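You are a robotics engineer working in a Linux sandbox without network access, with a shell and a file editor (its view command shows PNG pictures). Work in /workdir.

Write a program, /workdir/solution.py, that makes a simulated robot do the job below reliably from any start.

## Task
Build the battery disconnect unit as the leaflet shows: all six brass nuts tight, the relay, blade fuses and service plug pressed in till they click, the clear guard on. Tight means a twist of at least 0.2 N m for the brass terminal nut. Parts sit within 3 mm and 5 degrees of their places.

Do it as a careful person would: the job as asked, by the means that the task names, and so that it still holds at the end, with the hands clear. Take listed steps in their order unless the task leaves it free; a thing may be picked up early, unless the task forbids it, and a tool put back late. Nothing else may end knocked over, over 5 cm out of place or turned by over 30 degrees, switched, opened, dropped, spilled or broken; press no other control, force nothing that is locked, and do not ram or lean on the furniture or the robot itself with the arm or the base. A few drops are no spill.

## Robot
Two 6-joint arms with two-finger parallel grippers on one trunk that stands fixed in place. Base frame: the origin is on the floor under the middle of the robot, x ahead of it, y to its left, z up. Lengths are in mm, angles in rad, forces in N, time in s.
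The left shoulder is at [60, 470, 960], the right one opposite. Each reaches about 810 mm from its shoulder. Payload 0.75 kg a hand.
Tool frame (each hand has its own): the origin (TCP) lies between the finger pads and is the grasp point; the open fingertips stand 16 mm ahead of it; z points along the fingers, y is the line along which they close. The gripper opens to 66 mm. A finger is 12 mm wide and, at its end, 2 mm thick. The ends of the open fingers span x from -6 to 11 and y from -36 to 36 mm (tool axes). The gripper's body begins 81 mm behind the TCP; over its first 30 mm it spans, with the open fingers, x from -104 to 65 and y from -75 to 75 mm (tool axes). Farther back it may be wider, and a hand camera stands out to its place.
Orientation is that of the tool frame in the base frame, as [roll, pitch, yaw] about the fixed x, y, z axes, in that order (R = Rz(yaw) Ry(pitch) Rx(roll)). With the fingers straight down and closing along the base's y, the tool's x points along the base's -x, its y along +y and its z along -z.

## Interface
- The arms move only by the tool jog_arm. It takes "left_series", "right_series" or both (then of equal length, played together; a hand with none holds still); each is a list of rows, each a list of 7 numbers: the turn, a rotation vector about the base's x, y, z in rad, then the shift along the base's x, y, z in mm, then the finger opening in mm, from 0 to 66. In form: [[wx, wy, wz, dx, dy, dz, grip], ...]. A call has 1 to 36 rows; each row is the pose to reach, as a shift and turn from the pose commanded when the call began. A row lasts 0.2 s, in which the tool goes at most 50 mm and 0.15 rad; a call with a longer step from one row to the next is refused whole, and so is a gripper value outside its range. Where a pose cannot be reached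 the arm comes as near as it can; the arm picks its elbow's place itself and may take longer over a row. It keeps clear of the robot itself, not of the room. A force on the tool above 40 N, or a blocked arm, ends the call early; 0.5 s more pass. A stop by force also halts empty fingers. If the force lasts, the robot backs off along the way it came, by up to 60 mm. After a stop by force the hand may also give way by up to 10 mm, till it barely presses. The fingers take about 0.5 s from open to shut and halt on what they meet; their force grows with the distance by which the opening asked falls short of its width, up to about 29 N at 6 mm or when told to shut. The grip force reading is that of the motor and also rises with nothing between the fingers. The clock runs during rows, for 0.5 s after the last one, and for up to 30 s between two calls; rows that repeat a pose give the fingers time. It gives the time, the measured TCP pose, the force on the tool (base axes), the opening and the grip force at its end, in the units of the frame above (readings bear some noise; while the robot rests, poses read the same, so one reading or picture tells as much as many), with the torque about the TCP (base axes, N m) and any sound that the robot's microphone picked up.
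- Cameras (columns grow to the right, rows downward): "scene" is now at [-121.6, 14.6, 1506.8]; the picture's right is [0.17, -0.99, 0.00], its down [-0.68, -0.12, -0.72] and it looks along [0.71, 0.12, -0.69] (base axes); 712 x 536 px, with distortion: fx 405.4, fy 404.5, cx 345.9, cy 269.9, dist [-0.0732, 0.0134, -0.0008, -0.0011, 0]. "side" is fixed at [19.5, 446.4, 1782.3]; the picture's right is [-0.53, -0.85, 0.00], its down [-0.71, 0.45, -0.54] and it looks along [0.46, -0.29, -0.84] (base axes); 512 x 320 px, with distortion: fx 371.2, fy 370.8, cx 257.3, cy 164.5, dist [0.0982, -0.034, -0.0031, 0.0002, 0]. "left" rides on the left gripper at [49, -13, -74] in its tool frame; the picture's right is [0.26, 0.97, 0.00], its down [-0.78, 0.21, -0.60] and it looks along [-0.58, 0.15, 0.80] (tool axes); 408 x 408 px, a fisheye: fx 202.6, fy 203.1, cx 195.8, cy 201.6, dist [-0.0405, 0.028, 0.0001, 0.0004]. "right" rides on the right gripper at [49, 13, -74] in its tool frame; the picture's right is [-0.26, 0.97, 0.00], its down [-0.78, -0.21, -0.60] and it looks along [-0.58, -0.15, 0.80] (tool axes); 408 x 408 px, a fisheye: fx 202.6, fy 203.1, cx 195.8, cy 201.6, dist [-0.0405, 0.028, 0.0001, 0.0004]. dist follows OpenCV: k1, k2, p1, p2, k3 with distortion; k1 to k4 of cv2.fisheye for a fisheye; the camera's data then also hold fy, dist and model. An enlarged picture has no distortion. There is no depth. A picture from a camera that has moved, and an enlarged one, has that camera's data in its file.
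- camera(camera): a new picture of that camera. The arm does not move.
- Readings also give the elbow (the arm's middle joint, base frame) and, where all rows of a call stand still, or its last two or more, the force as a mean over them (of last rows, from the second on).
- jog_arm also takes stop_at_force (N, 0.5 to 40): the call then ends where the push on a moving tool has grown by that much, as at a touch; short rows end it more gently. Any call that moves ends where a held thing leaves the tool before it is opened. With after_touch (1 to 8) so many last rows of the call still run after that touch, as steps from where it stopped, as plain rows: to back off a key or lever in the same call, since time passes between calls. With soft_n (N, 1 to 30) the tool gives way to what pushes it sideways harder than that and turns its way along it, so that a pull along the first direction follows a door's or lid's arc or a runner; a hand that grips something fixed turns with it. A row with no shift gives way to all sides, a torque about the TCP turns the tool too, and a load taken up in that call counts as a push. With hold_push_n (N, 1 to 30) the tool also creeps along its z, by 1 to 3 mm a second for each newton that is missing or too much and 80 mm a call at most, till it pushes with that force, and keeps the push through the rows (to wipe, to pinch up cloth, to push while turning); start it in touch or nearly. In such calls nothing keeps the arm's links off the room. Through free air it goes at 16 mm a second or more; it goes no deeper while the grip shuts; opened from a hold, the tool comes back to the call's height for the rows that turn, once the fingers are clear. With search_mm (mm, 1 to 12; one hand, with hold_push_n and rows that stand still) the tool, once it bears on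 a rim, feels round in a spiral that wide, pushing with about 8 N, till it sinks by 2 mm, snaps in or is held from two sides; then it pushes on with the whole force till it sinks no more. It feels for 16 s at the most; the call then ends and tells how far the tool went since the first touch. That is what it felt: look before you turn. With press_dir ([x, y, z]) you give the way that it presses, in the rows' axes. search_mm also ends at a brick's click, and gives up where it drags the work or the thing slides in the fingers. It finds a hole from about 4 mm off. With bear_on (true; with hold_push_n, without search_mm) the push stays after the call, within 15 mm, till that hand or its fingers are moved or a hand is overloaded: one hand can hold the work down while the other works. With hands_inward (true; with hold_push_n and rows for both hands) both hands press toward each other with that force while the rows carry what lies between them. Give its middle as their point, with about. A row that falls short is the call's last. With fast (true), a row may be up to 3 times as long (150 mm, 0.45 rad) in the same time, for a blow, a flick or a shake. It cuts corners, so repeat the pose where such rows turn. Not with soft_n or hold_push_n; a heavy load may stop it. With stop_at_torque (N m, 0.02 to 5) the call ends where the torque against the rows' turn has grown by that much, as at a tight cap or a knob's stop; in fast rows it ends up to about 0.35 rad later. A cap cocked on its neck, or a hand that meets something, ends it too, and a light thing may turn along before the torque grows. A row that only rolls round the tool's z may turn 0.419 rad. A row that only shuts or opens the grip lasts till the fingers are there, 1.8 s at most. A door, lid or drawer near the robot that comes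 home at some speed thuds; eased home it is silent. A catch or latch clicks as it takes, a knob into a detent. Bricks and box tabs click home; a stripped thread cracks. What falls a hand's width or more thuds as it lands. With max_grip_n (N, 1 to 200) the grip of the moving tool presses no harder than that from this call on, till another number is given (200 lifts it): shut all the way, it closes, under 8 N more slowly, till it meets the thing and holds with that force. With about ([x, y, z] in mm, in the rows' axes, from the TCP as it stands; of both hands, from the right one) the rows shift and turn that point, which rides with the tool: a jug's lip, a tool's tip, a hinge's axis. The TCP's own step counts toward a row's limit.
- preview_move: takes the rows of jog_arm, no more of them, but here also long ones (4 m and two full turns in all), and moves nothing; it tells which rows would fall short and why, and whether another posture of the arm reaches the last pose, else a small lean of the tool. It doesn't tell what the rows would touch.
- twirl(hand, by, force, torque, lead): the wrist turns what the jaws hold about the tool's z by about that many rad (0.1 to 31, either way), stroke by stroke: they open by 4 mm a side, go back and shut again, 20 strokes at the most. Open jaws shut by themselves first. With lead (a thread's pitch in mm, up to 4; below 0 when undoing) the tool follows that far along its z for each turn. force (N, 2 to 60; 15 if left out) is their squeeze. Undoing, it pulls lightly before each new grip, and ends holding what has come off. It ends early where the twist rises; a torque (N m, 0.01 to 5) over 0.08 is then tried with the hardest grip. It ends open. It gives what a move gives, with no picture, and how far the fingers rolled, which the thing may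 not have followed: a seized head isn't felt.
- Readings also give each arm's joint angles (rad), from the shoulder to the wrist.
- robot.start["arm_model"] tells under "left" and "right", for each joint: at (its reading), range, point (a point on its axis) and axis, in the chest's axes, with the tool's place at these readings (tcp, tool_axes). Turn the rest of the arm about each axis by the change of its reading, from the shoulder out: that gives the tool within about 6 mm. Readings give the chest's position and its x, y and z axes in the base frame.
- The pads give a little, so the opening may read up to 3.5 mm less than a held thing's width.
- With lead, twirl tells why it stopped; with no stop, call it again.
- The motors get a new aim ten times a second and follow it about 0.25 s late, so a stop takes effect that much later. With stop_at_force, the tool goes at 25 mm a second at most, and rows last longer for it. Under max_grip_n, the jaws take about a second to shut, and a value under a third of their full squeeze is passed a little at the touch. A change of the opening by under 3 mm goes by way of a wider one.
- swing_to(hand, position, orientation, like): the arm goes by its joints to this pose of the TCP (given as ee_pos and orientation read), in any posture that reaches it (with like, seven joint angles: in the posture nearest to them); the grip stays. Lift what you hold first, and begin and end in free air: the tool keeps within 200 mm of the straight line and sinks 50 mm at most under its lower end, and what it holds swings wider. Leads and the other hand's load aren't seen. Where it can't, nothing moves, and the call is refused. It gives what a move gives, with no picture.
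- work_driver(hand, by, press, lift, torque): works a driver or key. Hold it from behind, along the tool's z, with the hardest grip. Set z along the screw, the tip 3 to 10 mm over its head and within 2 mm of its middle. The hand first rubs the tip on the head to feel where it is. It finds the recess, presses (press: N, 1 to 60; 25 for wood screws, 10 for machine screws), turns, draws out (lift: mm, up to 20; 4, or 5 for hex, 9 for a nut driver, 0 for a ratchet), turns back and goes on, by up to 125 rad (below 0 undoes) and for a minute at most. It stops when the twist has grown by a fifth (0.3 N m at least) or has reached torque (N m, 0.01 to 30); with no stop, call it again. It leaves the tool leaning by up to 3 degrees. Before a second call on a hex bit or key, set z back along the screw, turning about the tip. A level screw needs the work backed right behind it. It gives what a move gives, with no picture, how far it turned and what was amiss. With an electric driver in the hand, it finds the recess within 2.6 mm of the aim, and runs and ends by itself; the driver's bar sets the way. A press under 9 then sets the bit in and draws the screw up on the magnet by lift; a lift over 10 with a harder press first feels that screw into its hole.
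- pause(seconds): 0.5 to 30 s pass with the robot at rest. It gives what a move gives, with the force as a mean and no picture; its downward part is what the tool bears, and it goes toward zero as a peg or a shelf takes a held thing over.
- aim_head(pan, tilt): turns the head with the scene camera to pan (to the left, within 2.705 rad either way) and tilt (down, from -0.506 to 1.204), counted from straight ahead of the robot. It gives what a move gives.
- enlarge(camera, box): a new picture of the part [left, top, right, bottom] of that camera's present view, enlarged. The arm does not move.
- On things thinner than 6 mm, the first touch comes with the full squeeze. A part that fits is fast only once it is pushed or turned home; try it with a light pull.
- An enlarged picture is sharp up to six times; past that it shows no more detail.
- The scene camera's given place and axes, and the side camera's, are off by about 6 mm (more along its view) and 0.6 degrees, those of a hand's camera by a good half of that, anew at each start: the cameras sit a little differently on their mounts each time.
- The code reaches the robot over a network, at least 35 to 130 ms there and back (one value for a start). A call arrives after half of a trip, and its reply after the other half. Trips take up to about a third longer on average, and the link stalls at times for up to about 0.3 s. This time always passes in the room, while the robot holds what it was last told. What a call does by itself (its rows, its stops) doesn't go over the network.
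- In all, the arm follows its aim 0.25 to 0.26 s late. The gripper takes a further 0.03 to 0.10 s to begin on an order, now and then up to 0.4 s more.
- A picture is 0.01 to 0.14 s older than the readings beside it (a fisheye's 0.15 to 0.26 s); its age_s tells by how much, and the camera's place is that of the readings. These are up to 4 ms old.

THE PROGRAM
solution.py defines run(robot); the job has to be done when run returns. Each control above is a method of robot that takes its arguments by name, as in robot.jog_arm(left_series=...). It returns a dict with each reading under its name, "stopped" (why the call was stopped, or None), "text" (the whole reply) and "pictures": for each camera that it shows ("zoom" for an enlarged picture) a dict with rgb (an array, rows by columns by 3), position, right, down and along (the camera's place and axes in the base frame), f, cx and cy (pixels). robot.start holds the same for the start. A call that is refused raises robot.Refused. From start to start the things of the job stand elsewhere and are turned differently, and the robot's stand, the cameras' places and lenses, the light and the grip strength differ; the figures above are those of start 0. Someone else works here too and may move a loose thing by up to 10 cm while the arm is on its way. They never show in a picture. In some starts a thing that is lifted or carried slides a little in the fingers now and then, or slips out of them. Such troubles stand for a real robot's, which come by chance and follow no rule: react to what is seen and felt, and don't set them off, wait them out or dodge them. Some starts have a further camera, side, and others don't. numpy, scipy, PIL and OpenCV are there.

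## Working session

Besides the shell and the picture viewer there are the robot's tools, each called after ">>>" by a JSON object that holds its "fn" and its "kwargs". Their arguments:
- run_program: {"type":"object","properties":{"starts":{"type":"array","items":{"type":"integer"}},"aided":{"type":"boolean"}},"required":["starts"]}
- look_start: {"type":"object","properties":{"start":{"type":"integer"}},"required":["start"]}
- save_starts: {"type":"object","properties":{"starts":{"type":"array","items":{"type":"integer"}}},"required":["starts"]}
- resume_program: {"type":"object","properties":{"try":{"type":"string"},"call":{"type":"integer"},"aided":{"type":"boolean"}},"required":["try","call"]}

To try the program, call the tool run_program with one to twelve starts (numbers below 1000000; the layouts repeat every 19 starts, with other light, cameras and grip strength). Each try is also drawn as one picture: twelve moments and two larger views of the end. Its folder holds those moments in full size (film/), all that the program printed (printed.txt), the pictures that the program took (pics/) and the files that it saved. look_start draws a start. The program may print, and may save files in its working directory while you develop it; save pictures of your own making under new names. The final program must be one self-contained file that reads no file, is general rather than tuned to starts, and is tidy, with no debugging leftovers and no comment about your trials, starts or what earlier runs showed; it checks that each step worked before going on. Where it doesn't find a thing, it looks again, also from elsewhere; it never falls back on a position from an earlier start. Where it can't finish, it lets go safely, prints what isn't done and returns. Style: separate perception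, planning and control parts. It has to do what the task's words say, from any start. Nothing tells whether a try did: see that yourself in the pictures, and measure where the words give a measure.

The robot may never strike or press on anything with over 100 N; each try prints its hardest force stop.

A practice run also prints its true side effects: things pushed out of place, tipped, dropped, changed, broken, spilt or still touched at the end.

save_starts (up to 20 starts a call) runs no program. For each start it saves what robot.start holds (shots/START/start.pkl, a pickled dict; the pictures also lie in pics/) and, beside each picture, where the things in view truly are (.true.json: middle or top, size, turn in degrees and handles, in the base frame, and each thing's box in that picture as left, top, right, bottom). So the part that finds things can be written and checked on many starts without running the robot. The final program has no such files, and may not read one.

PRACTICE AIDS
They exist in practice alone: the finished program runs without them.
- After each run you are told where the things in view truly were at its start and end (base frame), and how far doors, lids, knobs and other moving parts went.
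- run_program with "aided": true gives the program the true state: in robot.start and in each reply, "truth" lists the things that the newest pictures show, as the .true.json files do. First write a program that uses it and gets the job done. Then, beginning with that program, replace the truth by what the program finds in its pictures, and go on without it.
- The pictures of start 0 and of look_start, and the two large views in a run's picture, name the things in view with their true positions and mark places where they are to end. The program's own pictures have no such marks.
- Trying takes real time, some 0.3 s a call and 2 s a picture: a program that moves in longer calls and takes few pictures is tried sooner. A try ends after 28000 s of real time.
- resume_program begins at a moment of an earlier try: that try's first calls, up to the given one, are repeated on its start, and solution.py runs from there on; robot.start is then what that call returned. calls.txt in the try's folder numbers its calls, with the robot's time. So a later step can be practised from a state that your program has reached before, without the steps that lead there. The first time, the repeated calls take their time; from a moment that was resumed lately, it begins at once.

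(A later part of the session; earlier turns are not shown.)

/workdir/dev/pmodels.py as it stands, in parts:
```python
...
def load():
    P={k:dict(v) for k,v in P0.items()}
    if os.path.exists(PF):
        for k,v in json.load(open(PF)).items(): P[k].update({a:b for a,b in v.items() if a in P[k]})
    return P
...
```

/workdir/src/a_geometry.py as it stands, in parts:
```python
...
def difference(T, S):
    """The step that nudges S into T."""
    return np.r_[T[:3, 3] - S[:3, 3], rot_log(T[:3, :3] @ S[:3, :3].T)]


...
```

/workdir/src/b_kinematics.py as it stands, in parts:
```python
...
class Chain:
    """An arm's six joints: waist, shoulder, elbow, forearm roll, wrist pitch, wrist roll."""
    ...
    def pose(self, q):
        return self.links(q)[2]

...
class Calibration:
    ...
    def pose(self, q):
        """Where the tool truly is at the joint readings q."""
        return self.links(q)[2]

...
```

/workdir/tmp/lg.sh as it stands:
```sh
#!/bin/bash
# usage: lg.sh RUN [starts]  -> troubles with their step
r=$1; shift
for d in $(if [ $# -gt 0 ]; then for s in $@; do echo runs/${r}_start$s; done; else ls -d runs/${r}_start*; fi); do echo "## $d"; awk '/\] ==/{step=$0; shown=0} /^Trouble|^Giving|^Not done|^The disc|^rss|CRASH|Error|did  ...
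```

>>> {"fn": "run_program", "kwargs": {"starts": [10,11,12,13,14,15,16,17,18]}}

```text
start 10: the program ran to its end; ended at 7690 s after 4594 calls; force stops 37, the hardest at 40 N; side effects: none; picture: runs/036_start10/film.png
truly, at the start (base frame, mm): disconnect unit chassis middle [550.0, 98.0, 778.0], turned 176.0 degrees; contactor middle [729.0, -299.0, 765.0], turned 78.0 degrees; contactor middle [659.0, -339.0, 773.0], turned -87.0 degrees; main fuse middle [603.0, -49.0, 753.0], turned -160.0 degrees; current sensor middle [578.0, -298.0, 768.0], turned -90.0 degrees; barrier plate middle [519.0, 380.0, 780.0], turned -90.0 degrees; precharge resistor middle [458.0, -61.0, 749.0], turned -11.0 degrees; clear touch guard middle [626.0, 380.0, 795.0], turned -90.0 degrees; brass terminal nut middle [374.0, 297.0, 756.0], turned -169.0 degrees; brass terminal nut middle [363.0, 433.0, 749.0], turned -146.0 degrees; brass terminal nut middle [539.0, 542.0, 748.0], turned -14.0 degrees; brass terminal nut middle [483.0, 407.0, 756.0], turned -21.0 degrees; brass terminal nut middle [473.0, 306.0, 756.0], turned -79.0 degrees; brass terminal nut middle [370.0, -38.0, 748.0], turned 169.0 degrees; precharge relay middle [488.0, -388.0, 758.0], turned 118.0 degrees; yellow blade fuse middle [434.0, -141.0, 766.0], turned -134.0 degrees
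truly, at the end (base frame, mm): disconnect unit chassis middle [477.0, 97.0, 778.0], turned 173.0 degrees; contactor middle [421.0, 32.0, 781.0], turned 173.0 degrees; contactor middle [430.0, 102.0, 781.0], turned 173.0 degrees; main fuse middle [514.0, 19.0, 805.0], turned -8.0 degrees; current sensor middle [525.0, 90.0, 808.0], turned -7.0 degrees; barrier plate middle [519.0, 380.0, 780.0], turned -90.0 degrees; precharge resistor middle [520.0, 614.0, 749.0], turned 45.0 degrees; clear touch guard middle [626.0, 380.0, 795.0], turned -90.0 degrees; brass terminal nut middle [374.0, 297.0, 756.0], turned -169.0 degrees; brass terminal nut middle [363.0, 433.0, 749.0], turned -146.0 degrees; brass terminal nut middle [539.0, 542.0, 748.0], turned -14.0 degrees; brass terminal nut middle [483.0, 407.0, 756.0], turned -21.0 degrees; brass terminal nut middle [562.0, 13.0, 814.0], turned -66.0 degrees; brass terminal nut middle [370.0, -38.0, 748.0], turned 169.0 degrees; precharge relay middle [459.0, 574.0, 758.0], turned -1.0 degrees; yellow blade fuse middle [434.0, -141.0, 766.0], turned -134.0 degrees

start 11: the program ran to its end; ended at 1956 s after 1094 calls; force stops 0; side effects: none; picture: runs/036_start11/film.png
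truly, at the start (base frame, mm): disconnect unit chassis middle [503.0, 125.0, 778.0], turned -90.0 degrees; contactor middle [603.0, -112.0, 773.0], turned -90.0 degrees; contactor middle [669.0, -314.0, 770.0], turned -171.0 degrees; main fuse middle [333.0, -77.0, 761.0], turned 77.0 degrees; current sensor middle [339.0, -328.0, 756.0], turned -4.0 degrees; barrier plate middle [469.0, 430.0, 780.0], turned -90.0 degrees; precharge resistor middle [415.0, -65.0, 757.0], turned 141.0 degrees; clear touch guard middle [568.0, 495.0, 795.0], turned -96.0 degrees; brass terminal nut middle [371.0, 544.0, 756.0], turned 104.0 degrees; brass terminal nut middle [564.0, 274.0, 752.0], turned 7.0 degrees; brass terminal nut middle [421.0, 561.0, 756.0], turned 162.0 degrees; brass terminal nut middle [308.0, 386.0, 752.0], turned 160.0 degrees; brass terminal nut middle [358.0, 106.0, 748.0], turned 81.0 degrees; brass terminal nut middle [302.0, 213.0, 748.0], turned 152.0 degrees; precharge relay middle [308.0, 26.0, 758.0], turned 26.0 degrees; yellow blade fuse middle [461.0, -375.0, 755.0], turned -20.0 degrees
truly, at the end (base frame, mm): disconnect unit chassis middle [384.0, 125.0, 778.0], turned -89.0 degrees; contactor middle [385.0, 78.0, 781.0], turned -89.0 degrees; contactor middle [458.0, 80.0, 781.0], turned -88.0 degrees; main fuse middle [456.0, 173.0, 805.0], turned 91.0 degrees; current sensor middle [383.0, 173.0, 808.0], turned 91.0 degrees; barrier plate middle [420.0, 125.0, 788.0], turned -89.0 degrees; precharge resistor middle [306.0, 215.0, 765.0], turned -89.0 degrees; clear touch guard middle [421.0, 125.0, 803.0], turned 91.0 degrees; brass terminal nut middle [382.0, 220.0, 814.0], turned 7.0 degrees; brass terminal nut middle [459.0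, 32.0, 811.0], turned 101.0 degrees; brass terminal nut middle [454.0, 222.0, 814.0], turned -129.0 degrees; brass terminal nut middle [387.0, 30.0, 811.0], turned -123.0 degrees; brass terminal nut middle [456.0, 127.0, 814.0], turned 39.0 degrees; brass terminal nut middle [384.0, 125.0, 814.0], turned 157.0 degrees; precharge relay middle [309.0, 149.0, 780.0], turned -88.0 degrees; yellow blade fuse middle [310.0, 109.0, 778.0], turned 91.0 degrees

start 12: the program ran to its end; ended at 3567 s after 2323 calls; force stops 0; side effects: none; picture: runs/036_start12/film.png
truly, at the start (base frame, mm): disconnect unit chassis middle [503.0, 75.0, 778.0], turned -90.0 degrees; contactor middle [570.0, -128.0, 773.0], turned 13.0 degrees; contactor middle [579.0, -351.0, 773.0], turned -63.0 degrees; main fuse middle [701.0, -247.0, 753.0], turned 176.0 degrees; current sensor middle [311.0, -190.0, 756.0], turned -84.0 degrees; barrier plate middle [469.0, 380.0, 780.0], turned -90.0 degrees; precharge resistor middle [393.0, -398.0, 753.0], turned -127.0 degrees; clear touch guard middle [598.0, 462.0, 795.0], turned 77.0 degrees; brass terminal nut middle [410.0, 359.0, 756.0], turned 86.0 degrees; brass terminal nut middle [357.0, 444.0, 756.0], turned -34.0 degrees; brass terminal nut middle [447.0, 530.0, 749.0], turned -109.0 degrees; brass terminal nut middle [333.0, 498.0, 756.0], turned -135.0 degrees; brass terminal nut middle [294.0, 372.0, 748.0], turned -75.0 degrees; brass terminal nut middle [353.0, 181.0, 748.0], turned 47.0 degrees; precharge relay middle [305.0, -286.0, 758.0], turned 167.0 degrees; yellow blade fuse middle [478.0, -413.0, 744.0], turned 54.0 degrees
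truly, at the end (base frame, mm): disconnect unit chassis middle [390.0, 76.0, 778.0], turned -90.0 degrees; contactor middle [391.0, 30.0, 781.0], turned 90.0 degrees; contactor middle [463.0, 30.0, 781.0], turned -89.0 degrees; main fuse middle [461.0, 124.0, 805.0], turned -90.0 degrees; current sensor middle [390.0, 123.0, 808.0], turned 90.0 degrees; barrier plate middle [468.0, 379.0, 780.0], turned -90.0 degrees; precharge resistor middle [529.0, 293.0, 757.0], turned -165.0 degrees; clear touch guard middle [598.0, 462.0, 795.0], turned 77.0 degrees; brass terminal nut middle [463.0, -18.0, 811.0], turned 157.0 degrees; brass terminal nut middle [462.0, 77.0, 814.0], turned 107.0 degrees; brass terminal nut middle [461.0, 172.0, 814.0], turned -152.0 degrees; brass terminal nut middle [389.0, 171.0, 814.0], turned -65.0 degrees; brass terminal nut middle [390.0, 76.0, 814.0], turned -20.0 degrees; brass terminal nut middle [386.0, 416.0, 756.0], turned -108.0 degrees; precharge relay middle [305.0, -286.0, 758.0], turned 167.0 degrees; yellow blade fuse middle [478.0, -413.0, 744.0], turned 54.0 degrees

start 13: the program ran to its end; ended at 3229 s after 1788 calls; force stops 1, the hardest at 40 N; side effects: du nut on the floor; picture: runs/036_start13/film.png
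truly, at the start (base frame, mm): disconnect unit chassis middle [503.0, -25.0, 778.0], turned -90.0 degrees; contactor middle [603.0, -262.0, 773.0], turned -90.0 degrees; contactor middle [539.0, -404.0, 773.0], turned 43.0 degrees; main fuse middle [700.0, -295.0, 753.0], turned -2.0 degrees; current sensor middle [331.0, -408.0, 759.0], turned -90.0 degrees; barrier plate middle [469.0, 280.0, 780.0], turned -90.0 degrees; precharge resistor middle [476.0, -287.0, 757.0], turned 115.0 degrees; clear touch guard middle [576.0, 280.0, 795.0], turned -90.0 degrees; brass terminal nut middle [339.0, 96.0, 748.0], turned -48.0 degrees; brass terminal nut middle [293.0, 212.0, 748.0], turned -55.0 degrees; brass terminal nut middle [350.0, 288.0, 756.0], turned -149.0 degrees; brass terminal nut middle [415.0, 186.0, 756.0], turned 174.0 degrees; brass terminal nut middle [317.0, -26.0, 748.0], turned 122.0 degrees; brass terminal nut middle [416.0, 412.0, 756.0], turned -22.0 degrees; precharge relay middle [435.0, -487.0, 758.0], turned -141.0 degrees; yellow blade fuse middle [367.0, -135.0, 744.0], turned 158.0 degrees
truly, at the end (base frame, mm): disconnect unit chassis middle [386.0, -27.0, 778.0], turned -89.0 degrees; contactor middle [458.0, -73.0, 781.0], turned -89.0 degrees; contactor middle [386.0, -74.0, 781.0], turned -89.0 degrees; main fuse middle [458.0, 21.0, 805.0], turned 91.0 degrees; current sensor middle [385.0, 21.0, 808.0], turned -89.0 degrees; barrier plate middle [469.0, 280.0, 780.0], turned -90.0 degrees; precharge resistor middle [476.0, -287.0, 757.0], turned 115.0 degrees; clear touch guard middle [576.0, 280.0, 795.0], turned -90.0 degrees; brass terminal nut middle [458.0, -26.0, 814.0], turned -73.0 degrees; brass terminal nut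 middle [648.0, -448.0, 12.0], turned 115.0 degrees; brass terminal nut middle [384.0, 68.0, 814.0], turned 22.0 degrees; brass terminal nut middle [459.0, -121.0, 811.0], turned 49.0 degrees; brass terminal nut middle [386.0, -27.0, 814.0], turned 45.0 degrees; brass terminal nut middle [456.0, 69.0, 814.0], turned 6.0 degrees; precharge relay middle [435.0, -487.0, 758.0], turned -141.0 degrees; yellow blade fuse middle [509.0, -524.0, 744.0], turned 46.0 degrees

start 14: the program ran to its end; ended at 1892 s after 1159 calls; force stops 3, the hardest at 40 N; side effects: none; picture: runs/036_start14/film.png
truly, at the start (base frame, mm): disconnect unit chassis middle [504.0, 71.0, 778.0], turned -89.0 degrees; contactor middle [707.0, -229.0, 765.0], turned 180.0 degrees; contactor middle [421.0, -124.0, 773.0], turned 173.0 degrees; main fuse middle [614.0, -398.0, 753.0], turned 141.0 degrees; current sensor middle [529.0, -391.0, 757.0], turned -90.0 degrees; barrier plate middle [469.0, 380.0, 780.0], turned -90.0 degrees; precharge resistor middle [596.0, -166.0, 757.0], turned 92.0 degrees; clear touch guard middle [604.0, 454.0, 793.0], turned 100.0 degrees; brass terminal nut middle [330.0, 545.0, 752.0], turned -18.0 degrees; brass terminal nut middle [345.0, 125.0, 748.0], turned 133.0 degrees; brass terminal nut middle [489.0, 539.0, 752.0], turned -6.0 degrees; brass terminal nut middle [303.0, 471.0, 748.0], turned -79.0 degrees; brass terminal nut middle [301.0, 254.0, 752.0], turned 96.0 degrees; brass terminal nut middle [312.0, 367.0, 749.0], turned 150.0 degrees; precharge relay middle [551.0, -180.0, 766.0], turned -19.0 degrees; yellow blade fuse middle [353.0, -14.0, 744.0], turned 57.0 degrees
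truly, at the end (base frame, mm): disconnect unit chassis middle [388.0, 73.0, 778.0], turned -90.0 degrees; contactor middle [461.0, 26.0, 781.0], turned -90.0 degrees; contactor middle [389.0, 26.0, 781.0], turned -90.0 degrees; main fuse middle [460.0, 119.0, 805.0], turned 90.0 degrees; current sensor middle [388.0, 120.0, 808.0], turned 90.0 degrees; barrier plate middle [469.0, 380.0, 780.0], turned -90.0 degrees; precharge resistor middle [407.0, 455.0, 757.0], turned -1.0 degrees; clear touch guard middle [607.0, 454.0, 793.0], turned 99.0 degrees; brass terminal nut middle [388.0, 168.0, 814.0], turned 67.0 degrees; brass terminal nut middle [460.0, -22.0, 811.0], turned -44.0 degrees; brass terminal nut middle [460.0, 168.0, 814.0], turned -123.0 degrees; brass terminal nut middle [388.0, 73.0, 814.0], turned 36.0 degrees; brass terminal nut middle [442.0, -8.0, 768.0], turned 35.0 degrees; brass terminal nut middle [460.0, 73.0, 814.0], turned -175.0 degrees; precharge relay middle [551.0, -180.0, 766.0], turned -19.0 degrees; yellow blade fuse middle [381.0, -496.0, 744.0], turned 102.0 degrees

start 15: the program ran to its end; ended at 2021 s after 1167 calls; force stops 0; side effects: none; picture: runs/036_start15/film.png
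truly, at the start (base frame, mm): disconnect unit chassis middle [503.0, 25.0, 778.0], turned -90.0 degrees; contactor middle [597.0, -185.0, 773.0], turned 94.0 degrees; contactor middle [618.0, -404.0, 773.0], turned 104.0 degrees; main fuse middle [335.0, -36.0, 753.0], turned -68.0 degrees; current sensor middle [528.0, -348.0, 768.0], turned -90.0 degrees; barrier plate middle [469.0, 330.0, 780.0], turned -90.0 degrees; precharge resistor middle [375.0, -155.0, 757.0], turned -10.0 degrees; clear touch guard middle [644.0, 343.0, 795.0], turned 9.0 degrees; brass terminal nut middle [347.0, 480.0, 751.0], turned -133.0 degrees; brass terminal nut middle [330.0, 150.0, 748.0], turned 100.0 degrees; brass terminal nut middle [300.0, 237.0, 748.0], turned 32.0 degrees; brass terminal nut middle [353.0, 208.0, 756.0], turned 116.0 degrees; brass terminal nut middle [382.0, 541.0, 748.0], turned 83.0 degrees; brass terminal nut middle [336.0, 89.0, 748.0], turned 79.0 degrees; precharge relay middle [411.0, -310.0, 766.0], turned 82.0 degrees; yellow blade fuse middle [445.0, -449.0, 744.0], turned -124.0 degrees
truly, at the end (base frame, mm): disconnect unit chassis middle [385.0, 26.0, 778.0], turned -91.0 degrees; contactor middle [384.0, -20.0, 781.0], turned 89.0 degrees; contactor middle [456.0, -22.0, 781.0], turned 89.0 degrees; main fuse middle [458.0, 72.0, 805.0], turned -91.0 degrees; current sensor middle [386.0, 73.0, 808.0], turned -91.0 degrees; barrier plate middle [421.0, 25.0, 788.0], turned -91.0 degrees; precharge resistor middle [311.0, 120.0, 765.0], turned -91.0 degrees; clear touch guard middle [422.0, 25.0, 803.0], turned -91.0 degrees; brass terminal nut middle [386.0, 121.0, 814.0], turned 130.0 degrees; brass terminal nut middle [457.0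, 25.0, 814.0], turned 151.0 degrees; brass terminal nut middle [385.0, 26.0, 814.0], turned 146.0 degrees; brass terminal nut middle [384.0, -69.0, 811.0], turned 148.0 degrees; brass terminal nut middle [458.0, 120.0, 814.0], turned 155.0 degrees; brass terminal nut middle [456.0, -70.0, 811.0], turned -141.0 degrees; precharge relay middle [311.0, 53.0, 780.0], turned 89.0 degrees; yellow blade fuse middle [310.0, 13.0, 777.0], turned 90.0 degrees

start 16: the program ran to its end; ended at 2163 s after 1401 calls; force stops 0; side effects: none; picture: runs/036_start16/film.png
truly, at the start (base frame, mm): disconnect unit chassis middle [503.0, 75.0, 778.0], turned -90.0 degrees; contactor middle [698.0, -263.0, 765.0], turned -35.0 degrees; contactor middle [368.0, -428.0, 765.0], turned 18.0 degrees; main fuse middle [574.0, -253.0, 761.0], turned 91.0 degrees; current sensor middle [528.0, -298.0, 768.0], turned -90.0 degrees; barrier plate middle [469.0, 380.0, 780.0], turned -90.0 degrees; precharge resistor middle [366.0, -189.0, 757.0], turned -45.0 degrees; clear touch guard middle [576.0, 380.0, 795.0], turned -90.0 degrees; brass terminal nut middle [353.0, 401.0, 756.0], turned -140.0 degrees; brass terminal nut middle [355.0, 191.0, 748.0], turned 30.0 degrees; brass terminal nut middle [391.0, 582.0, 748.0], turned 109.0 degrees; brass terminal nut middle [304.0, 308.0, 748.0], turned 46.0 degrees; brass terminal nut middle [426.0, 243.0, 756.0], turned 139.0 degrees; brass terminal nut middle [298.0, 154.0, 748.0], turned 46.0 degrees; precharge relay middle [561.0, -392.0, 758.0], turned 29.0 degrees; yellow blade fuse middle [403.0, -319.0, 759.0], turned 158.0 degrees
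truly, at the end (base frame, mm): disconnect unit chassis middle [384.0, 77.0, 778.0], turned -91.0 degrees; contactor middle [456.0, 27.0, 781.0], turned 90.0 degrees; contactor middle [384.0, 29.0, 781.0], turned -91.0 degrees; main fuse middle [457.0, 122.0, 805.0], turned -91.0 degrees; current sensor middle [385.0, 124.0, 808.0], turned -91.0 degrees; barrier plate middle [420.0, 75.0, 788.0], turned -91.0 degrees; precharge resistor middle [311.0, 170.0, 765.0], turned 89.0 degrees; clear touch guard middle [576.0, 380.0, 795.0], turned -90.0 degrees; brass terminal nut middle [386.0, 172.0, 814.0], turned 11.0 degrees; brass terminal nut middle [382.0, -18.0, 811.0], turned -2.0 degrees; brass terminal nut middle [458.0, 170.0, 814.0], turned 97.0 degrees; brass terminal nut middle [384.0, 77.0, 814.0], turned -144.0 degrees; brass terminal nut middle [454.0, -20.0, 811.0], turned 92.0 degrees; brass terminal nut middle [456.0, 75.0, 814.0], turned 44.0 degrees; precharge relay middle [310.0, 104.0, 780.0], turned 89.0 degrees; yellow blade fuse middle [309.0, 64.0, 777.0], turned 89.0 degrees

start 17: the program ran to its end; ended at 4429 s after 2288 calls; force stops 13, the hardest at 40 N; side effects: none; picture: runs/036_start17/film.png
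truly, at the start (base frame, mm): disconnect unit chassis middle [603.0, -25.0, 778.0], turned -90.0 degrees; contactor middle [703.0, -262.0, 773.0], turned -90.0 degrees; contactor middle [778.0, -374.0, 765.0], turned 71.0 degrees; main fuse middle [566.0, -239.0, 761.0], turned -51.0 degrees; current sensor middle [678.0, -493.0, 751.0], turned -175.0 degrees; barrier plate middle [569.0, 280.0, 780.0], turned -90.0 degrees; precharge resistor middle [465.0, -127.0, 749.0], turned 83.0 degrees; clear touch guard middle [693.0, 372.0, 795.0], turned -101.0 degrees; brass terminal nut middle [392.0, 262.0, 748.0], turned 102.0 degrees; brass terminal nut middle [479.0, 485.0, 748.0], turned 59.0 degrees; brass terminal nut middle [408.0, 184.0, 748.0], turned -154.0 degrees; brass terminal nut middle [423.0, 17.0, 748.0], turned 0.0 degrees; brass terminal nut middle [459.0, 322.0, 756.0], turned 159.0 degrees; brass terminal nut middle [521.0, 305.0, 756.0], turned -150.0 degrees; precharge relay middle [427.0, -389.0, 766.0], turned -172.0 degrees; yellow blade fuse middle [585.0, -428.0, 764.0], turned -26.0 degrees
truly, at the end (base frame, mm): disconnect unit chassis middle [485.0, -28.0, 778.0], turned -91.0 degrees; contactor middle [556.0, -77.0, 781.0], turned -91.0 degrees; contactor middle [483.0, -75.0, 781.0], turned 89.0 degrees; main fuse middle [558.0, 17.0, 805.0], turned -91.0 degrees; current sensor middle [486.0, 20.0, 808.0], turned -92.0 degrees; barrier plate middle [572.0, 280.0, 780.0], turned -90.0 degrees; precharge resistor middle [569.0, -565.0, 749.0], turned -60.0 degrees; clear touch guard middle [697.0, 372.0, 795.0], turned -101.0 degrees; brass terminal nut middle [485.0, -28.0, 814.0], turned 154.0 degrees; brass terminal nut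 middle [559.0, 65.0, 814.0], turned 126.0 degrees; brass terminal nut middle [488.0, 272.0, 756.0], turned 123.0 degrees; brass terminal nut middle [554.0, -125.0, 811.0], turned -57.0 degrees; brass terminal nut middle [487.0, 67.0, 814.0], turned -117.0 degrees; brass terminal nut middle [557.0, -30.0, 814.0], turned 65.0 degrees; precharge relay middle [427.0, -389.0, 766.0], turned -172.0 degrees; yellow blade fuse middle [585.0, -428.0, 764.0], turned -26.0 degrees

start 18: the program ran to its end; ended at 1963 s after 1095 calls; force stops 0; side effects: none; picture: runs/036_start18/film.png
truly, at the start (base frame, mm): disconnect unit chassis middle [509.0, 77.0, 778.0], turned -88.0 degrees; contactor middle [603.0, -162.0, 773.0], turned -90.0 degrees; contactor middle [534.0, -384.0, 770.0], turned -157.0 degrees; main fuse middle [439.0, -171.0, 762.0], turned 87.0 degrees; current sensor middle [691.0, -343.0, 751.0], turned -98.0 degrees; barrier plate middle [469.0, 380.0, 780.0], turned -90.0 degrees; precharge resistor middle [300.0, -170.0, 749.0], turned -107.0 degrees; clear touch guard middle [617.0, 447.0, 793.0], turned 100.0 degrees; brass terminal nut middle [387.0, 530.0, 749.0], turned 180.0 degrees; brass terminal nut middle [328.0, 380.0, 756.0], turned -78.0 degrees; brass terminal nut middle [426.0, 360.0, 756.0], turned 127.0 degrees; brass terminal nut middle [331.0, 145.0, 748.0], turned 97.0 degrees; brass terminal nut middle [411.0, 466.0, 756.0], turned 121.0 degrees; brass terminal nut middle [465.0, 596.0, 748.0], turned 171.0 degrees; precharge relay middle [361.0, 70.0, 758.0], turned -162.0 degrees; yellow blade fuse middle [431.0, -268.0, 752.0], turned 10.0 degrees
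truly, at the end (base frame, mm): disconnect unit chassis middle [390.0, 77.0, 778.0], turned -88.0 degrees; contactor middle [464.0, 32.0, 781.0], turned -88.0 degrees; contactor middle [392.0, 29.0, 781.0], turned -87.0 degrees; main fuse middle [461.0, 126.0, 805.0], turned 92.0 degrees; current sensor middle [389.0, 123.0, 808.0], turned -88.0 degrees; barrier plate middle [427.0, 77.0, 788.0], turned -88.0 degrees; precharge resistor middle [312.0, 165.0, 765.0], turned -88.0 degrees; clear touch guard middle [427.0, 78.0, 803.0], turned 92.0 degrees; brass terminal nut middle [387.0, 172.0, 814.0], turned -102.0 degrees; brass terminal nut middle [390.0, 77.0, 814.0], turned 12.0 degrees; brass terminal nut middle [466.0, -15.0, 811.0], turned -48.0 degrees; brass terminal nut middle [394.0, -18.0, 811.0], turned -44.0 degrees; brass terminal nut middle [462.0, 80.0, 814.0], turned -34.0 degrees; brass terminal nut middle [459.0, 174.0, 814.0], turned -169.0 degrees; precharge relay middle [315.0, 100.0, 779.0], turned -88.0 degrees; yellow blade fuse middle [316.0, 60.0, 777.0], turned 92.0 degrees
```

```bash
cd /workdir; tmp/lg.sh 036 10 | cut -c1-150 | awk '!/limit/' | head -60; tmp/lg.sh 036 11 12 13 14 15 16 17 18 | cut -c1-150 | awk '!/limit/'
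```

```text
## runs/036_start10
[72 119s c25 f0] == chassis
   the right hand did not get to where it was sent. [110 197s c33 f9]
[460 833s c73 f67] == back contactor
   [467 848s c76 f70] did not fit False
[611 1066s c91 f106] == back left nut tight
   the back left nut did not get tight. [1098 1903s c93 f108]
   the back left nut did not get tight. [1597 2726s c97 f112]
   the back left nut did not get tight. [2096 3555s c100 f116]
   the back left nut did not get tight. [2595 4378s c104 f120]
   the back left nut did not get tight. [3094 5208s c108 f124]
   the back left nut did not get tight. [3593 6030s c112 f128]
   the back left nut did not get tight. [4092 6855s c115 f132]
   the back left nut did not get tight. [4591 7681s c119 f136]
   Giving up: the step failed again and again.
   Not done: back left nut tight, back middle nut, back middle nut tight, back right nut, back right nut tight, front left nut, front
   rss 436 cpu 119
## runs/036_start11
[73 137s c26 f0] == chassis
   [81 151s c29 f2] did not fit False
[1067 1898s c103 f157] == service plug
   The disconnect unit is built.
   rss 384 cpu 105
## runs/036_start12
[80 118s c25 f0] == chassis
      ! 89 jog_arm None stopped in row 8 (left hand): the held thing left the tool; the commanded pose is now the measured one
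   Trouble: the nut slipped from the left hand.
[501 763s c72 f73] == back middle nut
      ! 511 jog_arm None stopped in row 15 (left hand): the held thing left the tool; the commanded pose is now the measured one
   Trouble: the nut slipped from the left hand.
   the nut slipped from the left hand. [545 808s c80 f81]
[728 1064s c90 f102] == back right nut tight
   the right hand did not get to where it was sent. [753 1126s c91 f103]
   the right hand did not get to where it was sent. [782 1154s c94 f106]
[1078 1742s c103 f126] == front right nut
   there is no way to get the front right nut into its place. [1237 1982s c195 f167]
   the nut slipped from the left hand. [1380 2170s c264 f200]
   the nut slipped from the left hand. [1509 2324s c320 f229]
   there is no way to get the front right nut into its place. [1675 2554s c402 f269]
   the nut slipped from the left hand. [1785 2697s c457 f294]
   there is no way to get the front right nut into its place. [1956 2963s c544 f334]
   there is no way to get the front right nut into its place. [2140 3256s c644 f377]
   there is no way to get the front right nut into its place. [2320 3561s c744 f420]
   Giving up: the step failed again and again.
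   Not done: front right nut, front right nut tight, barrier plate, relay, resistor, yellow blade fuse, green blade fuse, blue blade 
   rss 546 cpu 744
## runs/036_start13
[580 1059s c65 f68] == front left nut tight
   the fingers missed the nut. [588 1076s c65 f69]
   the nut is no longer on its stud. [614 1092s c68 f72]
   the fingers missed the nut. [671 1165s c73 f82]
      ! 672 jog_arm thud, thud, thud None
   the nut is no longer on its stud. [697 1181s c76 f85]
   the fingers missed the nut. [781 1286s c86 f100]
[956 1632s c95 f112] == front right nut
   no nut is to be found. [1043 1830s c120 f140]
   no nut is to be found. [1149 2032s c153 f170]
   no nut is to be found. [1255 2231s c182 f200]
   no nut is to be found. [1361 2428s c211 f230]
   no nut is to be found. [1467 2626s c239 f260]
   no nut is to be found. [1573 2823s c268 f290]
   no nut is to be found. [1679 3023s c299 f320]
   no nut is to be found. [1785 3222s c329 f350]
   Giving up: the step failed again and again.
   Not done: front right nut, front right nut tight, barrier plate, relay, resistor, yellow blade fuse, green blade fuse, blue blade 
   rss 730 cpu 329
## runs/036_start14
[214 378s c50 f30] == back contactor
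[313 516s c59 f54] == back left nut
   the nut slipped from the left hand. [321 531s c60 f56]
[650 1110s c71 f82] == front left nut
[839 1443s c81 f108] == front right nut tight
   the fingers missed the nut. [856 1480s c81 f109]
   the nut is no longer on its stud. [876 1503s c83 f112]
   there is no way to get the front right nut into its place. [926 1580s c116 f126]
   there is no way to get the front right nut into its place. [972 1636s c144 f139]
   there is no way to get the front right nut into its place. [1018 1696s c177 f152]
   there is no way to get the front right nut into its place. [1064 1758s c210 f165]
   there is no way to get the front right nut into its place. [1110 1822s c246 f178]
   there is no way to get the front right nut into its place. [1156 1882s c278 f191]
   Giving up: the step failed again and again.
   Not done: front right nut tight, barrier plate, relay, resistor, yellow blade fuse, green blade fuse, blue blade fuse, guard, serv
   rss 447 cpu 278
## runs/036_start15
[695 1247s c69 f77] == front middle nut tight
   the fingers missed the nut. [701 1253s c69 f78]
[891 1615s c77 f96] == relay
   the relay has to be taken anew, to go in a quarter turn round. [912 1653s c78 f101]
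[1105 1927s c96 f143] == service plug
   The disconnect unit is built.
   rss 469 cpu 99
## runs/036_start16
[80 128s c25 f0] == chassis
      ! 226 jog_arm thud None
[437 675s c67 f70] == back middle nut tight
   the fingers missed the nut. [443 682s c68 f71]
      ! 473 jog_arm None stopped in row 10 (left hand): the held thing left the tool; the commanded pose is now the measured one
[989 1747s c94 f134] == green blade fuse
   there is no way to get the green blade fuse into its place. [1020 1788s c120 f145]
   there is no way to get the green blade fuse into its place. [1074 1842s c147 f158]
   there is no way to get the green blade fuse into its place. [1128 1893s c172 f171]
   there is no way to get the green blade fuse into its place. [1182 1947s c199 f184]
   there is no way to get the green blade fuse into its place. [1236 2000s c226 f197]
   there is no way to get the green blade fuse into its place. [1290 2053s c253 f210]
   there is no way to get the green blade fuse into its place. [1344 2101s c274 f223]
   there is no way to get the green blade fuse into its place. [1398 2155s c302 f236]
   Giving up: the step failed again and again.
   Not done: green blade fuse, blue blade fuse, guard, service plug.
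   rss 494 cpu 302
## runs/036_start17
[74 146s c26 f0] == chassis
   the nut slipped from the left hand. [128 253s c38 f13]
[177 345s c56 f18] == back contactor
[693 1281s c82 f65] == back right nut
   the nut is not where it was. [697 1288s c83 f67]
[845 1595s c92 f83] == front left nut tight
[1072 2162s c96 f93] == front right nut
   there is no way to get the front right nut into its place. [1188 2388s c155 f125]
   there is no way to get the front right nut into its place. [1355 2670s c223 f168]
   there is no way to get the front right nut into its place. [1522 2986s c294 f211]
   there is no way to get the front right nut into its place. [1690 3307s c371 f254]
   the nut slipped from the left hand. [1819 3564s c437 f286]
   there is no way to get the front right nut into its place. [1950 3813s c519 f320]
   there is no way to get the front right nut into its place. [2117 4132s c594 f363]
   there is no way to get the front right nut into its place. [2285 4421s c672 f406]
   Giving up: the step failed again and again.
   Not done: front right nut, front right nut tight, barrier plate, relay, resistor, yellow blade fuse, green blade fuse, blue blade 
   rss 469 cpu 672
## runs/036_start18
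[1069 1912s c98 f149] == service plug
   The disconnect unit is built.
   rss 461 cpu 99
```

```bash
cd /workdir; for s in 13 14 15 16; do echo "#### $s"; grep -n -B14 -m1 "fingers missed" runs/036_start$s/printed.txt | cut -c1-200; done
```

```text
#### 13
159-   miss glide aim [-1.36  3.32  0.47 -0.05 -0.01  0.07] q [ 0.94  0.64  1.37 -0.12  1.05 -2.42] dq [ -1.92 -12.24  20.66   0.08  -9.17  -0.07] way [ 1.  1.  1. -1. -1.  1.] F [ 2.5 -3.2  5.6]
160-   miss aim seat [-1.36  3.32  0.47 -0.05 -0.01  0.07] q [ 0.94  0.64  1.37 -0.12  1.05 -2.42] dq [ -1.92 -12.24  20.66   0.08  -9.17  -0.07] way [ 1.  1.  1. -1. -1.  1.] F [ 2.5 -3.2  5.6]
161-   aim [ 0.2   0.6  -0.89 -0.11  0.42  0.03] [ 0.16  0.15 -0.43]
162-   enter 0 9.8 [ 5.75  2.26 10.    0.39 -0.42 -0.02] [ 0.7 -2.1 11.4]
163-   enter 1 9.8 [ 4.93  2.47 10.14  0.29 -0.63  0.07] [-3.9  3.4 10. ]
164-   enter 2 9.8 [0.94 1.55 8.32 0.08 0.42 0.05] [-1.6  2.  14.2]
165-   miss glide back_off [-2.37  3.3  -0.66  0.36  0.25 -0.03] q [ 0.94  0.59  1.32 -0.11  1.14 -2.42] dq [-0.04 -8.08 15.99 -0.32 -0.32 -0.39] way [ 1. -1. -1.  1.  1. -1.] F [-1.8  2.5 -9.2]
166-   left q 0.62 [-0.75  0.24 -0.2  -0.07 -1.6  -5.67]
167-[580 1059s c65 f68] seated front left nut True [0.69 0.32 8.19] lean 1.6 []
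168-[580 1059s c65 f68] == front left nut tight
169-   miss glide travel [-1.81  3.23  0.41  0.09 -0.01  0.08] q [ 0.9   0.67  1.2  -0.04  1.28  2.87] dq [ -0.79 -13.06  22.23  -1.13  -8.04   0.9 ] way [-1.  1. -1.  1.  1.  1.] F [-8.5  9.7 -0.1]
170-   left q 0.58 [-0.02 -0.44  0.73 -0.4  -0.35 -0.31]
171-[584 1070s c65 f69] strokes left 45 tilt 0 [ 0.81 -0.53  8.01]
172-   miss glide approach [-2.8   1.92  0.01  0.37  0.33  0.03] q [ 0.9   0.7   1.25 -0.04  1.19  2.86] dq [ 1.72 -5.34  9.86  0.47  4.09  2.08] way [-1.  1.  1. -1. -1. -1.] F [ 3.5 -5.3  5.9]
173:Trouble: the fingers missed the nut.
#### 14
241-   aim [-0.35  0.54 -0.19 -0.37 -0.83  0.26] [-0.32  0.54  0.25]
242-   enter 0 9.8 [ 0.27 -0.24  7.89 -0.04 -0.04  0.12] [ 2.3 -2.2 10.9]
243-   left q 0.45 [ 1.3  -1.45 -3.27 -3.27 -1.16 -2.03]
244-[839 1443s c81 f108] seated front right nut True [1.16 0.69 4.4 ] lean 3.6 []
245-[839 1443s c81 f108] == front right nut tight
246-   miss glide travel [-3.9   0.24  1.48 -0.35  0.66  0.31] q [ 0.95  0.82  0.96 -0.06  1.35 -2.93] dq [ 3.86 -0.16 -4.81  5.97 16.68 -2.67] way [ 1.  1. -1. -1. -1. -1.] F [-10.3 -14.4   1.2]
247-   left q 0.58 [-0.11  1.44  3.16  3.46  0.    0.94]
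248-[844 1459s c81 f109] strokes right 46 tilt 0 [0.46 0.25 7.95]
249-   miss glide approach [-1.39  0.59  3.29 -0.31  0.35 -0.11] q [ 0.96  0.85  1.   -0.06  1.28 -2.94] dq [  1.99   1.58 -14.44   1.92  20.79   3.44] way [ 1.  1.  1.  1. -1. -1.] F [3.2 3.4 5.7]
250-   miss glide approach [-1.85 -0.51  3.03 -0.37  0.43  0.08] q [ 0.96  0.86  0.98 -0.06  1.29 -2.93] dq [ 1.35 -1.67 -7.26  2.36 18.53 -0.64] way [ 1.  1.  1.  1. -1.  1.] F [2.2 3.  6.2]
251-   stroke True 337/338 25.3 25.0 False [ 9.4 13.2  2.6] [3.1  1.19 2.26]
252-   miss glide approach [-1.51  0.33  2.64 -0.38  0.59 -0.01] q [ 0.96  0.86  0.98 -0.06  1.29 -2.94] dq [  0.93   4.34 -17.48   4.68  24.51  -0.11] way [ 1.  1.  1.  1. -1. -1.] F [3.3 4.5 4.3]
253-   miss glide approach [-2.52  2.16  0.76 -0.26  0.7   0.06] q [ 0.96  0.86  0.97 -0.06  1.3  -2.94] dq [  3.29  10.3  -22.38   7.64  22.86   0.38] way [ 1.  1.  1.  1. -1. -1.] F [3.8 1.1 6.2]
254-   miss glide approach [-1.49  1.62  2.29 -0.16  0.26 -0.18] q [ 0.96  0.87  0.96 -0.05  1.31 -2.94] dq [  3.14   3.95 -15.43   2.05  16.37   5.92] way [ 1.  1.  1.  1. -1. -1.] F [2.5 1.2 5. ]
255:Trouble: the fingers missed the nut.
#### 15
172-   chassis q 0.56 [-0.02  0.06  0.  ]
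173-[675 1217s c67 f72] plan 0.3 (True, 'left')
174-[678 1223s c68 f73] take nut left off 1.4 2.4 tilt 15 up 0.0
175-   at grasp [ 0.53 -0.16 -0.04 -0.14 -0.23 -0.13] width 26.3 26.8 32.9
176-   held q 0.60 [ 0.34 -0.52 -1.24  0.84 -0.23  0.69]
177-   held q 0.59 [-0.09 -0.34  0.03  2.21  0.34  0.74]
178-   aim [ 1.19 -0.04 -0.28  1.    0.15 -0.34] [ 0.97  0.23 -0.64]
179-   enter 0 9.8 [-0.45  1.87  9.55  0.32 -0.26  0.01] [-0.8  1.5  8.7]
180-   enter 1 9.8 [ 1.07  0.04  7.91  0.23 -0.18 -0.01] [ 8.8 -7.8 11.5]
181-   left q 0.58 [-0.6   0.97 -0.09 -0.52 -1.32  5.64]
182-[695 1247s c69 f77] seated front middle nut True [ 0.05 -1.02  7.79] lean 1.7 []
183-[695 1247s c69 f77] == front middle nut tight
184-   left q 0.57 [ 0.56 -0.09  0.5   0.11 -0.31 -0.65]
185-[698 1249s c69 f78] strokes left 45 tilt 0 [ 0.97 -0.01  7.67]
186:Trouble: the fingers missed the nut.
#### 16
125-   chassis q 0.56 [ 0.12  0.09 -0.06]
126-[415 652s c66 f64] plan 0.3 (True, 'left')
127-[418 655s c66 f65] take nut left off 1.6 0.6 tilt 14 up 0.0
128-   at grasp [ 0.5   0.82  0.28 -0.33 -0.1  -0.07] width 25.8 26.8 32.9
129-   held q 0.61 [ 0.44 -0.33 -0.73  1.24  1.46  0.06]
130-   held q 0.62 [ 0.05  0.02 -0.09  0.21  0.26 -0.1 ]
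131-   aim [ 1.28 -1.1   0.27  0.48 -0.21 -0.21] [ 1.6  -0.58  0.1 ]
132-   aim [-0.77  0.8   0.   -0.08 -0.11  0.19] [ 1.2  -0.04 -0.16]
133-   enter 0 9.8 [-0.03 -0.1   7.59  0.1   0.08 -0.21] [ 2.8 -1.2 10.1]
134-   left q 0.64 [-0.24  0.07 -0.01 -0.39 -0.86  1.1 ]
135-[437 675s c67 f70] seated back middle nut True [-0.17 -0.55  7.73] lean 0.9 []
136-[437 675s c67 f70] == back middle nut tight
137-   left q 0.63 [ 0.37 -0.07 -0.13 -0.46 -0.42 -0.53]
138-[440 678s c68 f71] strokes left 22 tilt 0 [ 0.77 -0.17  7.85]
139:Trouble: the fingers missed the nut.
```

```bash
cd /workdir; sed -n 578,592p runs/036_start13/calls.txt | cut -c1-260; grep -n -A12 -m1 "== back left nut$" runs/036_start10/printed.txt | cut -c1-200; grep -n -A14 -m1 "== back left nut tight" runs/036_start10/printed.txt | cut -c1-200;  grep -n "screwed" runs/036_start10/printed.txt | cut -c1-200
```

```text
578 1059.1 s jog_arm
579 1059.2 s enlarge
580 1059.2 s enlarge
581 1067.3 s jog_arm
582 1070.1 s jog_arm
583 1070.2 s enlarge
584 1070.2 s enlarge
585 1072.2 s jog_arm
586 1074.0 s jog_arm
587 1074.8 s jog_arm
588 1076.0 s jog_arm
589 1076.9 s jog_arm
590 1078.7 s jog_arm
591 1083.5 s jog_arm
592 1083.6 s enlarge
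239:[591 1038s c89 f100] == back left nut
240-   chassis q 0.53 [0.07 0.11 0.09]
241-[592 1038s c90 f101] plan 4.4 (True, 'left')
242-   miss glide travel [-1.96 -1.04  3.21 -0.48 -0.47  0.12] q [ 0.03  0.48  2.14  1.43  0.69 -2.33] dq [  0.19 -11.    13.91  21.17   4.46 -19.32] way [-1.  1.  1.  1. -1. -1.] F [ 2.9 -0.1  6.3]
243-[595 1044s c90 f102] take nut left off 0.9 1.6 tilt 46 up 0.0
244-   miss glide approach [-2.66 -1.13  2.32 -0.49 -0.27  0.18] q [ 0.09  0.6   2.07  1.58  0.67 -2.41] dq [  1.33  -8.61  15.54  23.93   5.51 -20.38] way [ 1.  1. -1.  1. -1. -1.] F [-11.5   2.4   7
245-   miss glide approach [-2.63 -0.7   2.92 -0.49 -0.29 -0.01] q [ 0.1   0.59  2.08  1.6   0.67 -2.43] dq [ -0.54  -9.8   14.41  16.33   8.   -16.65] way [ 1.  1. -1.  1. -1. -1.] F [-10.4   3.2   7
246-   at grasp [ 1.3   0.14 -1.76  0.25  0.15  0.1 ] width 24.2 26.8 33.3
247-   miss glide back_off [-1.04 -0.25  4.87 -0.56 -0.51  0.17] q [ 0.1   0.52  2.07  1.47  0.67 -2.27] dq [ -1.85 -13.9   12.01  16.71   6.33 -13.89] way [ 1. -1.  1. -1.  1.  1.] F [ 11.6  -2.8 -12
248-   held q 0.64 [ 0.87 -0.02 -0.24  2.17  0.56  0.89]
249-   miss glide travel [-2.54 -0.29  2.82  0.02 -0.65  0.12] q [ 0.85  0.91  1.04 -0.68  0.62  0.96] dq [  6.52 -11.6   18.27 -30.9   -3.83  31.21] way [-1.  1. -1. -1. -1.  1.] F [-15.7  17.9   5. 
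250-   held q 0.59 [ 0.4   0.04 -0.22  0.42  0.35  0.45]
251-   miss glide aim [-2.3  -0.23  3.29 -0.11 -0.75  0.09] q [ 0.85  0.93  1.04 -0.72  0.61  1.01] dq [  5.94 -13.09  21.02 -34.84  -6.96  35.55] way [ 1.  1.  1. -1. -1.  1.] F [-1.3  3.   4.9]
258:[611 1066s c91 f106] == back left nut tight
259-   miss glide travel [-1.77 -0.36  3.17  0.53 -0.43 -0.12] q [ 0.92  0.89  1.04 -0.81  0.8   1.28] dq [  5.56  -5.99   3.65 -10.98   8.75   1.92] way [ 1.  1. -1. -1.  1.  1.] F [-14.3  21.7   3.2
260-   left q 0.63 [ 0.6   0.41 -0.08  0.59  0.1  -0.63]
261-[613 1068s c91 f107] strokes left 5 tilt 45 [0.75 0.66 7.59]
262-   miss glide approach [-0.56  0.73  3.21  0.29 -0.58 -0.03] q [ 0.89  1.    0.9  -0.78  0.8   1.22] dq [  2.65  -9.36  12.13 -17.61   0.07  10.87] way [-1.  1. -1.  1.  1. -1.] F [-18.2  22.4   4
263-   ! 857 jog_arm None stopped in row 6 (left hand): the force on the tool passed its limit at 40 N (the readings are from after the stop); the commanded pose is now the measured one
264-   stroke False 42/30 25.5 24.1 True [-2.8  2.2 -3.8] [ 3.37 -1.82 -2.17]
265-   stroke False 50/30 25.5 23.9 True [ 5.  -5.9 -1.6] [0.02 0.07 0.02]
266-   left q 0.54 [ 0.49  0.21 -0.21 -0.71  0.25  1.06]
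267-[1098 1903s c93 f108] screwed 10.0 turns 0 True [ 1.24  0.87 -0.21]
268-Trouble: the back left nut did not get tight.
269-[1098 1903s c93 f108] trouble
270-   chassis q 0.53 [0.76 0.69 0.12]
271-   shows nut 0.42
272-   left q 0.60 [ 0.7  -0.66  0.16  0.5  -0.6   1.85]
267:[1098 1903s c93 f108] screwed 10.0 turns 0 True [ 1.24  0.87 -0.21]
275:[1597 2726s c97 f112] screwed 10.0 turns 0 True [ 1.41  0.44 -0.12]
283:[2096 3555s c100 f116] screwed 10.0 turns 0 True [ 1.23  0.25 -0.  ]
292:[2595 4378s c104 f120] screwed 10.0 turns 0 True [ 1.41  0.44 -0.33]
301:[3094 5208s c108 f124] screwed 10.0 turns 0 True [ 0.87  0.52 -0.18]
309:[3593 6030s c112 f128] screwed 10.0 turns 0 True [ 1.38  0.18 -0.2 ]
318:[4092 6855s c115 f132] screwed 10.0 turns 0 True [ 0.77  0.34 -0.34]
327:[4591 7681s c119 f136] screwed 10.0 turns 0 True [ 0.94  0.1  -0.27]
```

```bash
cd /workdir; sed -n 438,452p runs/036_start16/calls.txt; sed -n 139,156p runs/036_start16/printed.txt | cut -c1-200; cat > tmp/a.py <<'EOF'
from rig import *
for s,lo,hi in ((16,438,447),(15,696,705),(13,582,592)):
    L=pickle.load(open(f'/workdir/runs/036_start{s}/log.pkl','rb'))
    for e in L:
        if lo<=e['call']<=hi:
            c=Chain(e['side']); print(s,e['call'],e['who'],'n',e['n'],difference(c.pose(e['q']),c.pose(e['target']))*K,'q',e['q'],e['force'],c.pose(e['q'])[:3,3])
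EOF
./py tmp/a.py; grep -n "NUT" src/d_models.py
```

```text
438 677.5 s jog_arm
439 677.6 s enlarge
440 677.7 s enlarge
441 679.9 s jog_arm
442 680.8 s jog_arm
443 681.8 s jog_arm
444 682.8 s jog_arm
445 684.6 s jog_arm
446 690.7 s jog_arm
447 690.8 s enlarge
448 691.0 s camera
449 691.1 s enlarge
450 691.3 s enlarge
451 691.4 s enlarge
452 691.5 s enlarge
Trouble: the fingers missed the nut.
[443 682s c68 f71] trouble
   chassis q 0.57 [ 0.11  0.07 -0.01]
   shows service plug 0.00
   gone: service plug
   shows yellow blade fuse 0.39
   left q 0.62 [-0.36  0.01  0.26  0.05  0.01 -0.05]
[469 701s c71 f74] strokes left 45 tilt 0 [ 0.41 -0.16  8.11]
   ! 473 jog_arm None stopped in row 10 (left hand): the held thing left the tool; the commanded pose is now the measured one
   stroke True 170/330 23.9 0.0 True [ 5.6 -6.1  0.1] [1.03 0.54 8.53]
   stroke True 329/330 25.4 24.1 False [-5.4  5.5  0.3] [ 1.93 -1.51  1.26]
   stroke True 329/330 26.0 26.0 False [-1.3  1.1 -1.1] [-0.1   0.1   1.27]
   stroke True 329/330 24.8 24.2 False [-7.   5.5  0.5] [ 0.77 -0.37  1.6 ]
   stroke True 329/330 24.6 24.1 False [-15.   12.7  -0.2] [-0.06 -0.01  1.22]
   stroke True 187/188 25.9 25.9 False [-6.4  5.9  0.2] [-0.52  0.53  2.31]
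   stroke False 254/255 26.0 26.0 False [ 13.4 -10.5  -7. ] [ 0.26  0.56 -0.47]
   stroke False 254/255 25.1 24.4 False [11.5 -9.2 -2.3] [-0.66 -0.22 -0.7 ]
   stroke False 21/255 25.5 25.5 True [ 7.2 -6.5 -0.1] [-0.28  0.46  0.14]
16 438 ['glide', 'travel', 'screw'] n 6 [ 0.12 -0.11  0.5   0.05  0.09 -0.01] q [0.73 0.81 0.94 0.14 1.4  2.87] [-20.4  18.2  -1.5] [453.9  80.5 874.6]
16 441 ['glide', 'approach', 'screw'] n 6 [ 1.01 -0.26  0.7  -0.07 -0.35  0.07] q [0.73 0.84 0.99 0.13 1.31 2.87] [ 2.9 -3.   4.7] [455.4  80.3 842.6]
16 445 ['glide', 'back_off', 'let_go'] n 5 [-0.28  0.59 -0.67  0.19 -0.02  0.14] q [0.73 0.79 0.9  0.14 1.43 2.88] [-0.2  0.4 -8.9] [456.7  77.7 892.3]
16 446 ['glide', 'travel', 'park'] n 26 [-0.7  -0.8   0.5   0.09 -0.11  0.09] q [-0.59 -0.35  2.06 -0.    1.43 -0.59] [11.9  6.7  4.3] [ 269.3  609.2 1020.5]
15 696 ['glide', 'travel', 'screw'] n 5 [ 0.57  0.8   1.07 -0.09 -0.01 -0.23] q [0.91 0.8  0.95 0.03 1.43 2.83] [-17.   23.2  -1.9] [389.   36.7 872.2]
15 699 ['glide', 'approach', 'screw'] n 6 [ 0.45 -0.61  1.34 -0.33 -0.2  -0.21] q [0.91 0.83 0.99 0.03 1.35 2.84] [ 2.6 -4.   5.3] [389.3  35.1 841. ]
15 703 ['glide', 'back_off', 'let_go'] n 5 [-0.13  0.33  0.94 -0.05 -0.16  0.12] q [0.91 0.79 0.9  0.02 1.47 2.85] [ 1.4 -0.3 -9.4] [391.5  34.  891.2]
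15 704 ['glide', 'travel', 'park'] n 26 [-0.7   0.7   0.4   0.21 -0.17  0.02] q [-0.59 -0.35  2.06 -0.    1.42 -0.59] [13.1  7.   4.9] [ 269.3  610.7 1020.4]
13 582 ['glide', 'travel', 'screw'] n 46 [ 1.79 -3.24 -0.43 -0.08  0.01 -0.06] q [ 0.9   0.67  1.2  -0.04  1.28  2.87] [-8.5  9.7 -0.1] [386.6  67.9 868. ]
13 585 ['glide', 'approach', 'screw'] n 5 [ 1.64 -2.43  0.04 -0.35 -0.05  0.36] q [ 0.9   0.71  1.24 -0.04  1.19  2.87] [ 2.9 -5.6  5.7] [386.1  68.1 837.2]
13 586 ['glide', 'approach', 'screw'] n 5 [ 2.76 -1.95 -0.04 -0.37 -0.32 -0.04] q [ 0.9   0.7   1.25 -0.04  1.19  2.86] [ 3.5 -5.3  5.9] [386.4  69.8 837.1]
13 590 ['glide', 'back_off', 'let_go'] n 5 [ 3.03 -2.52  1.01  0.04 -0.15 -0.09] q [ 0.91  0.67  1.13 -0.04  1.33  2.87] [-2.1  3.5 -8.1] [390.9  59.3 890.1]
13 591 ['glide', 'travel', 'park'] n 20 [ 2.2  -3.9   2.   -0.02 -0.11  0.21] q [-0.57 -0.35  2.05  0.    1.43 -0.57] [11.3  5.5  3.4] [ 272.2  606.1 1022. ]
185:NUT = Kind("nut", nut_pieces(), (("brass", 7),), count=6, turns=[rot_z(k * 30 * DEG) for k in range(1, 12)])
192:PARTS = [CONTACTOR, SENSOR, MAIN_FUSE, NUT, BARRIER, RELAY, RESISTOR, *BLADE_FUSES, GUARD, PLUG]
```

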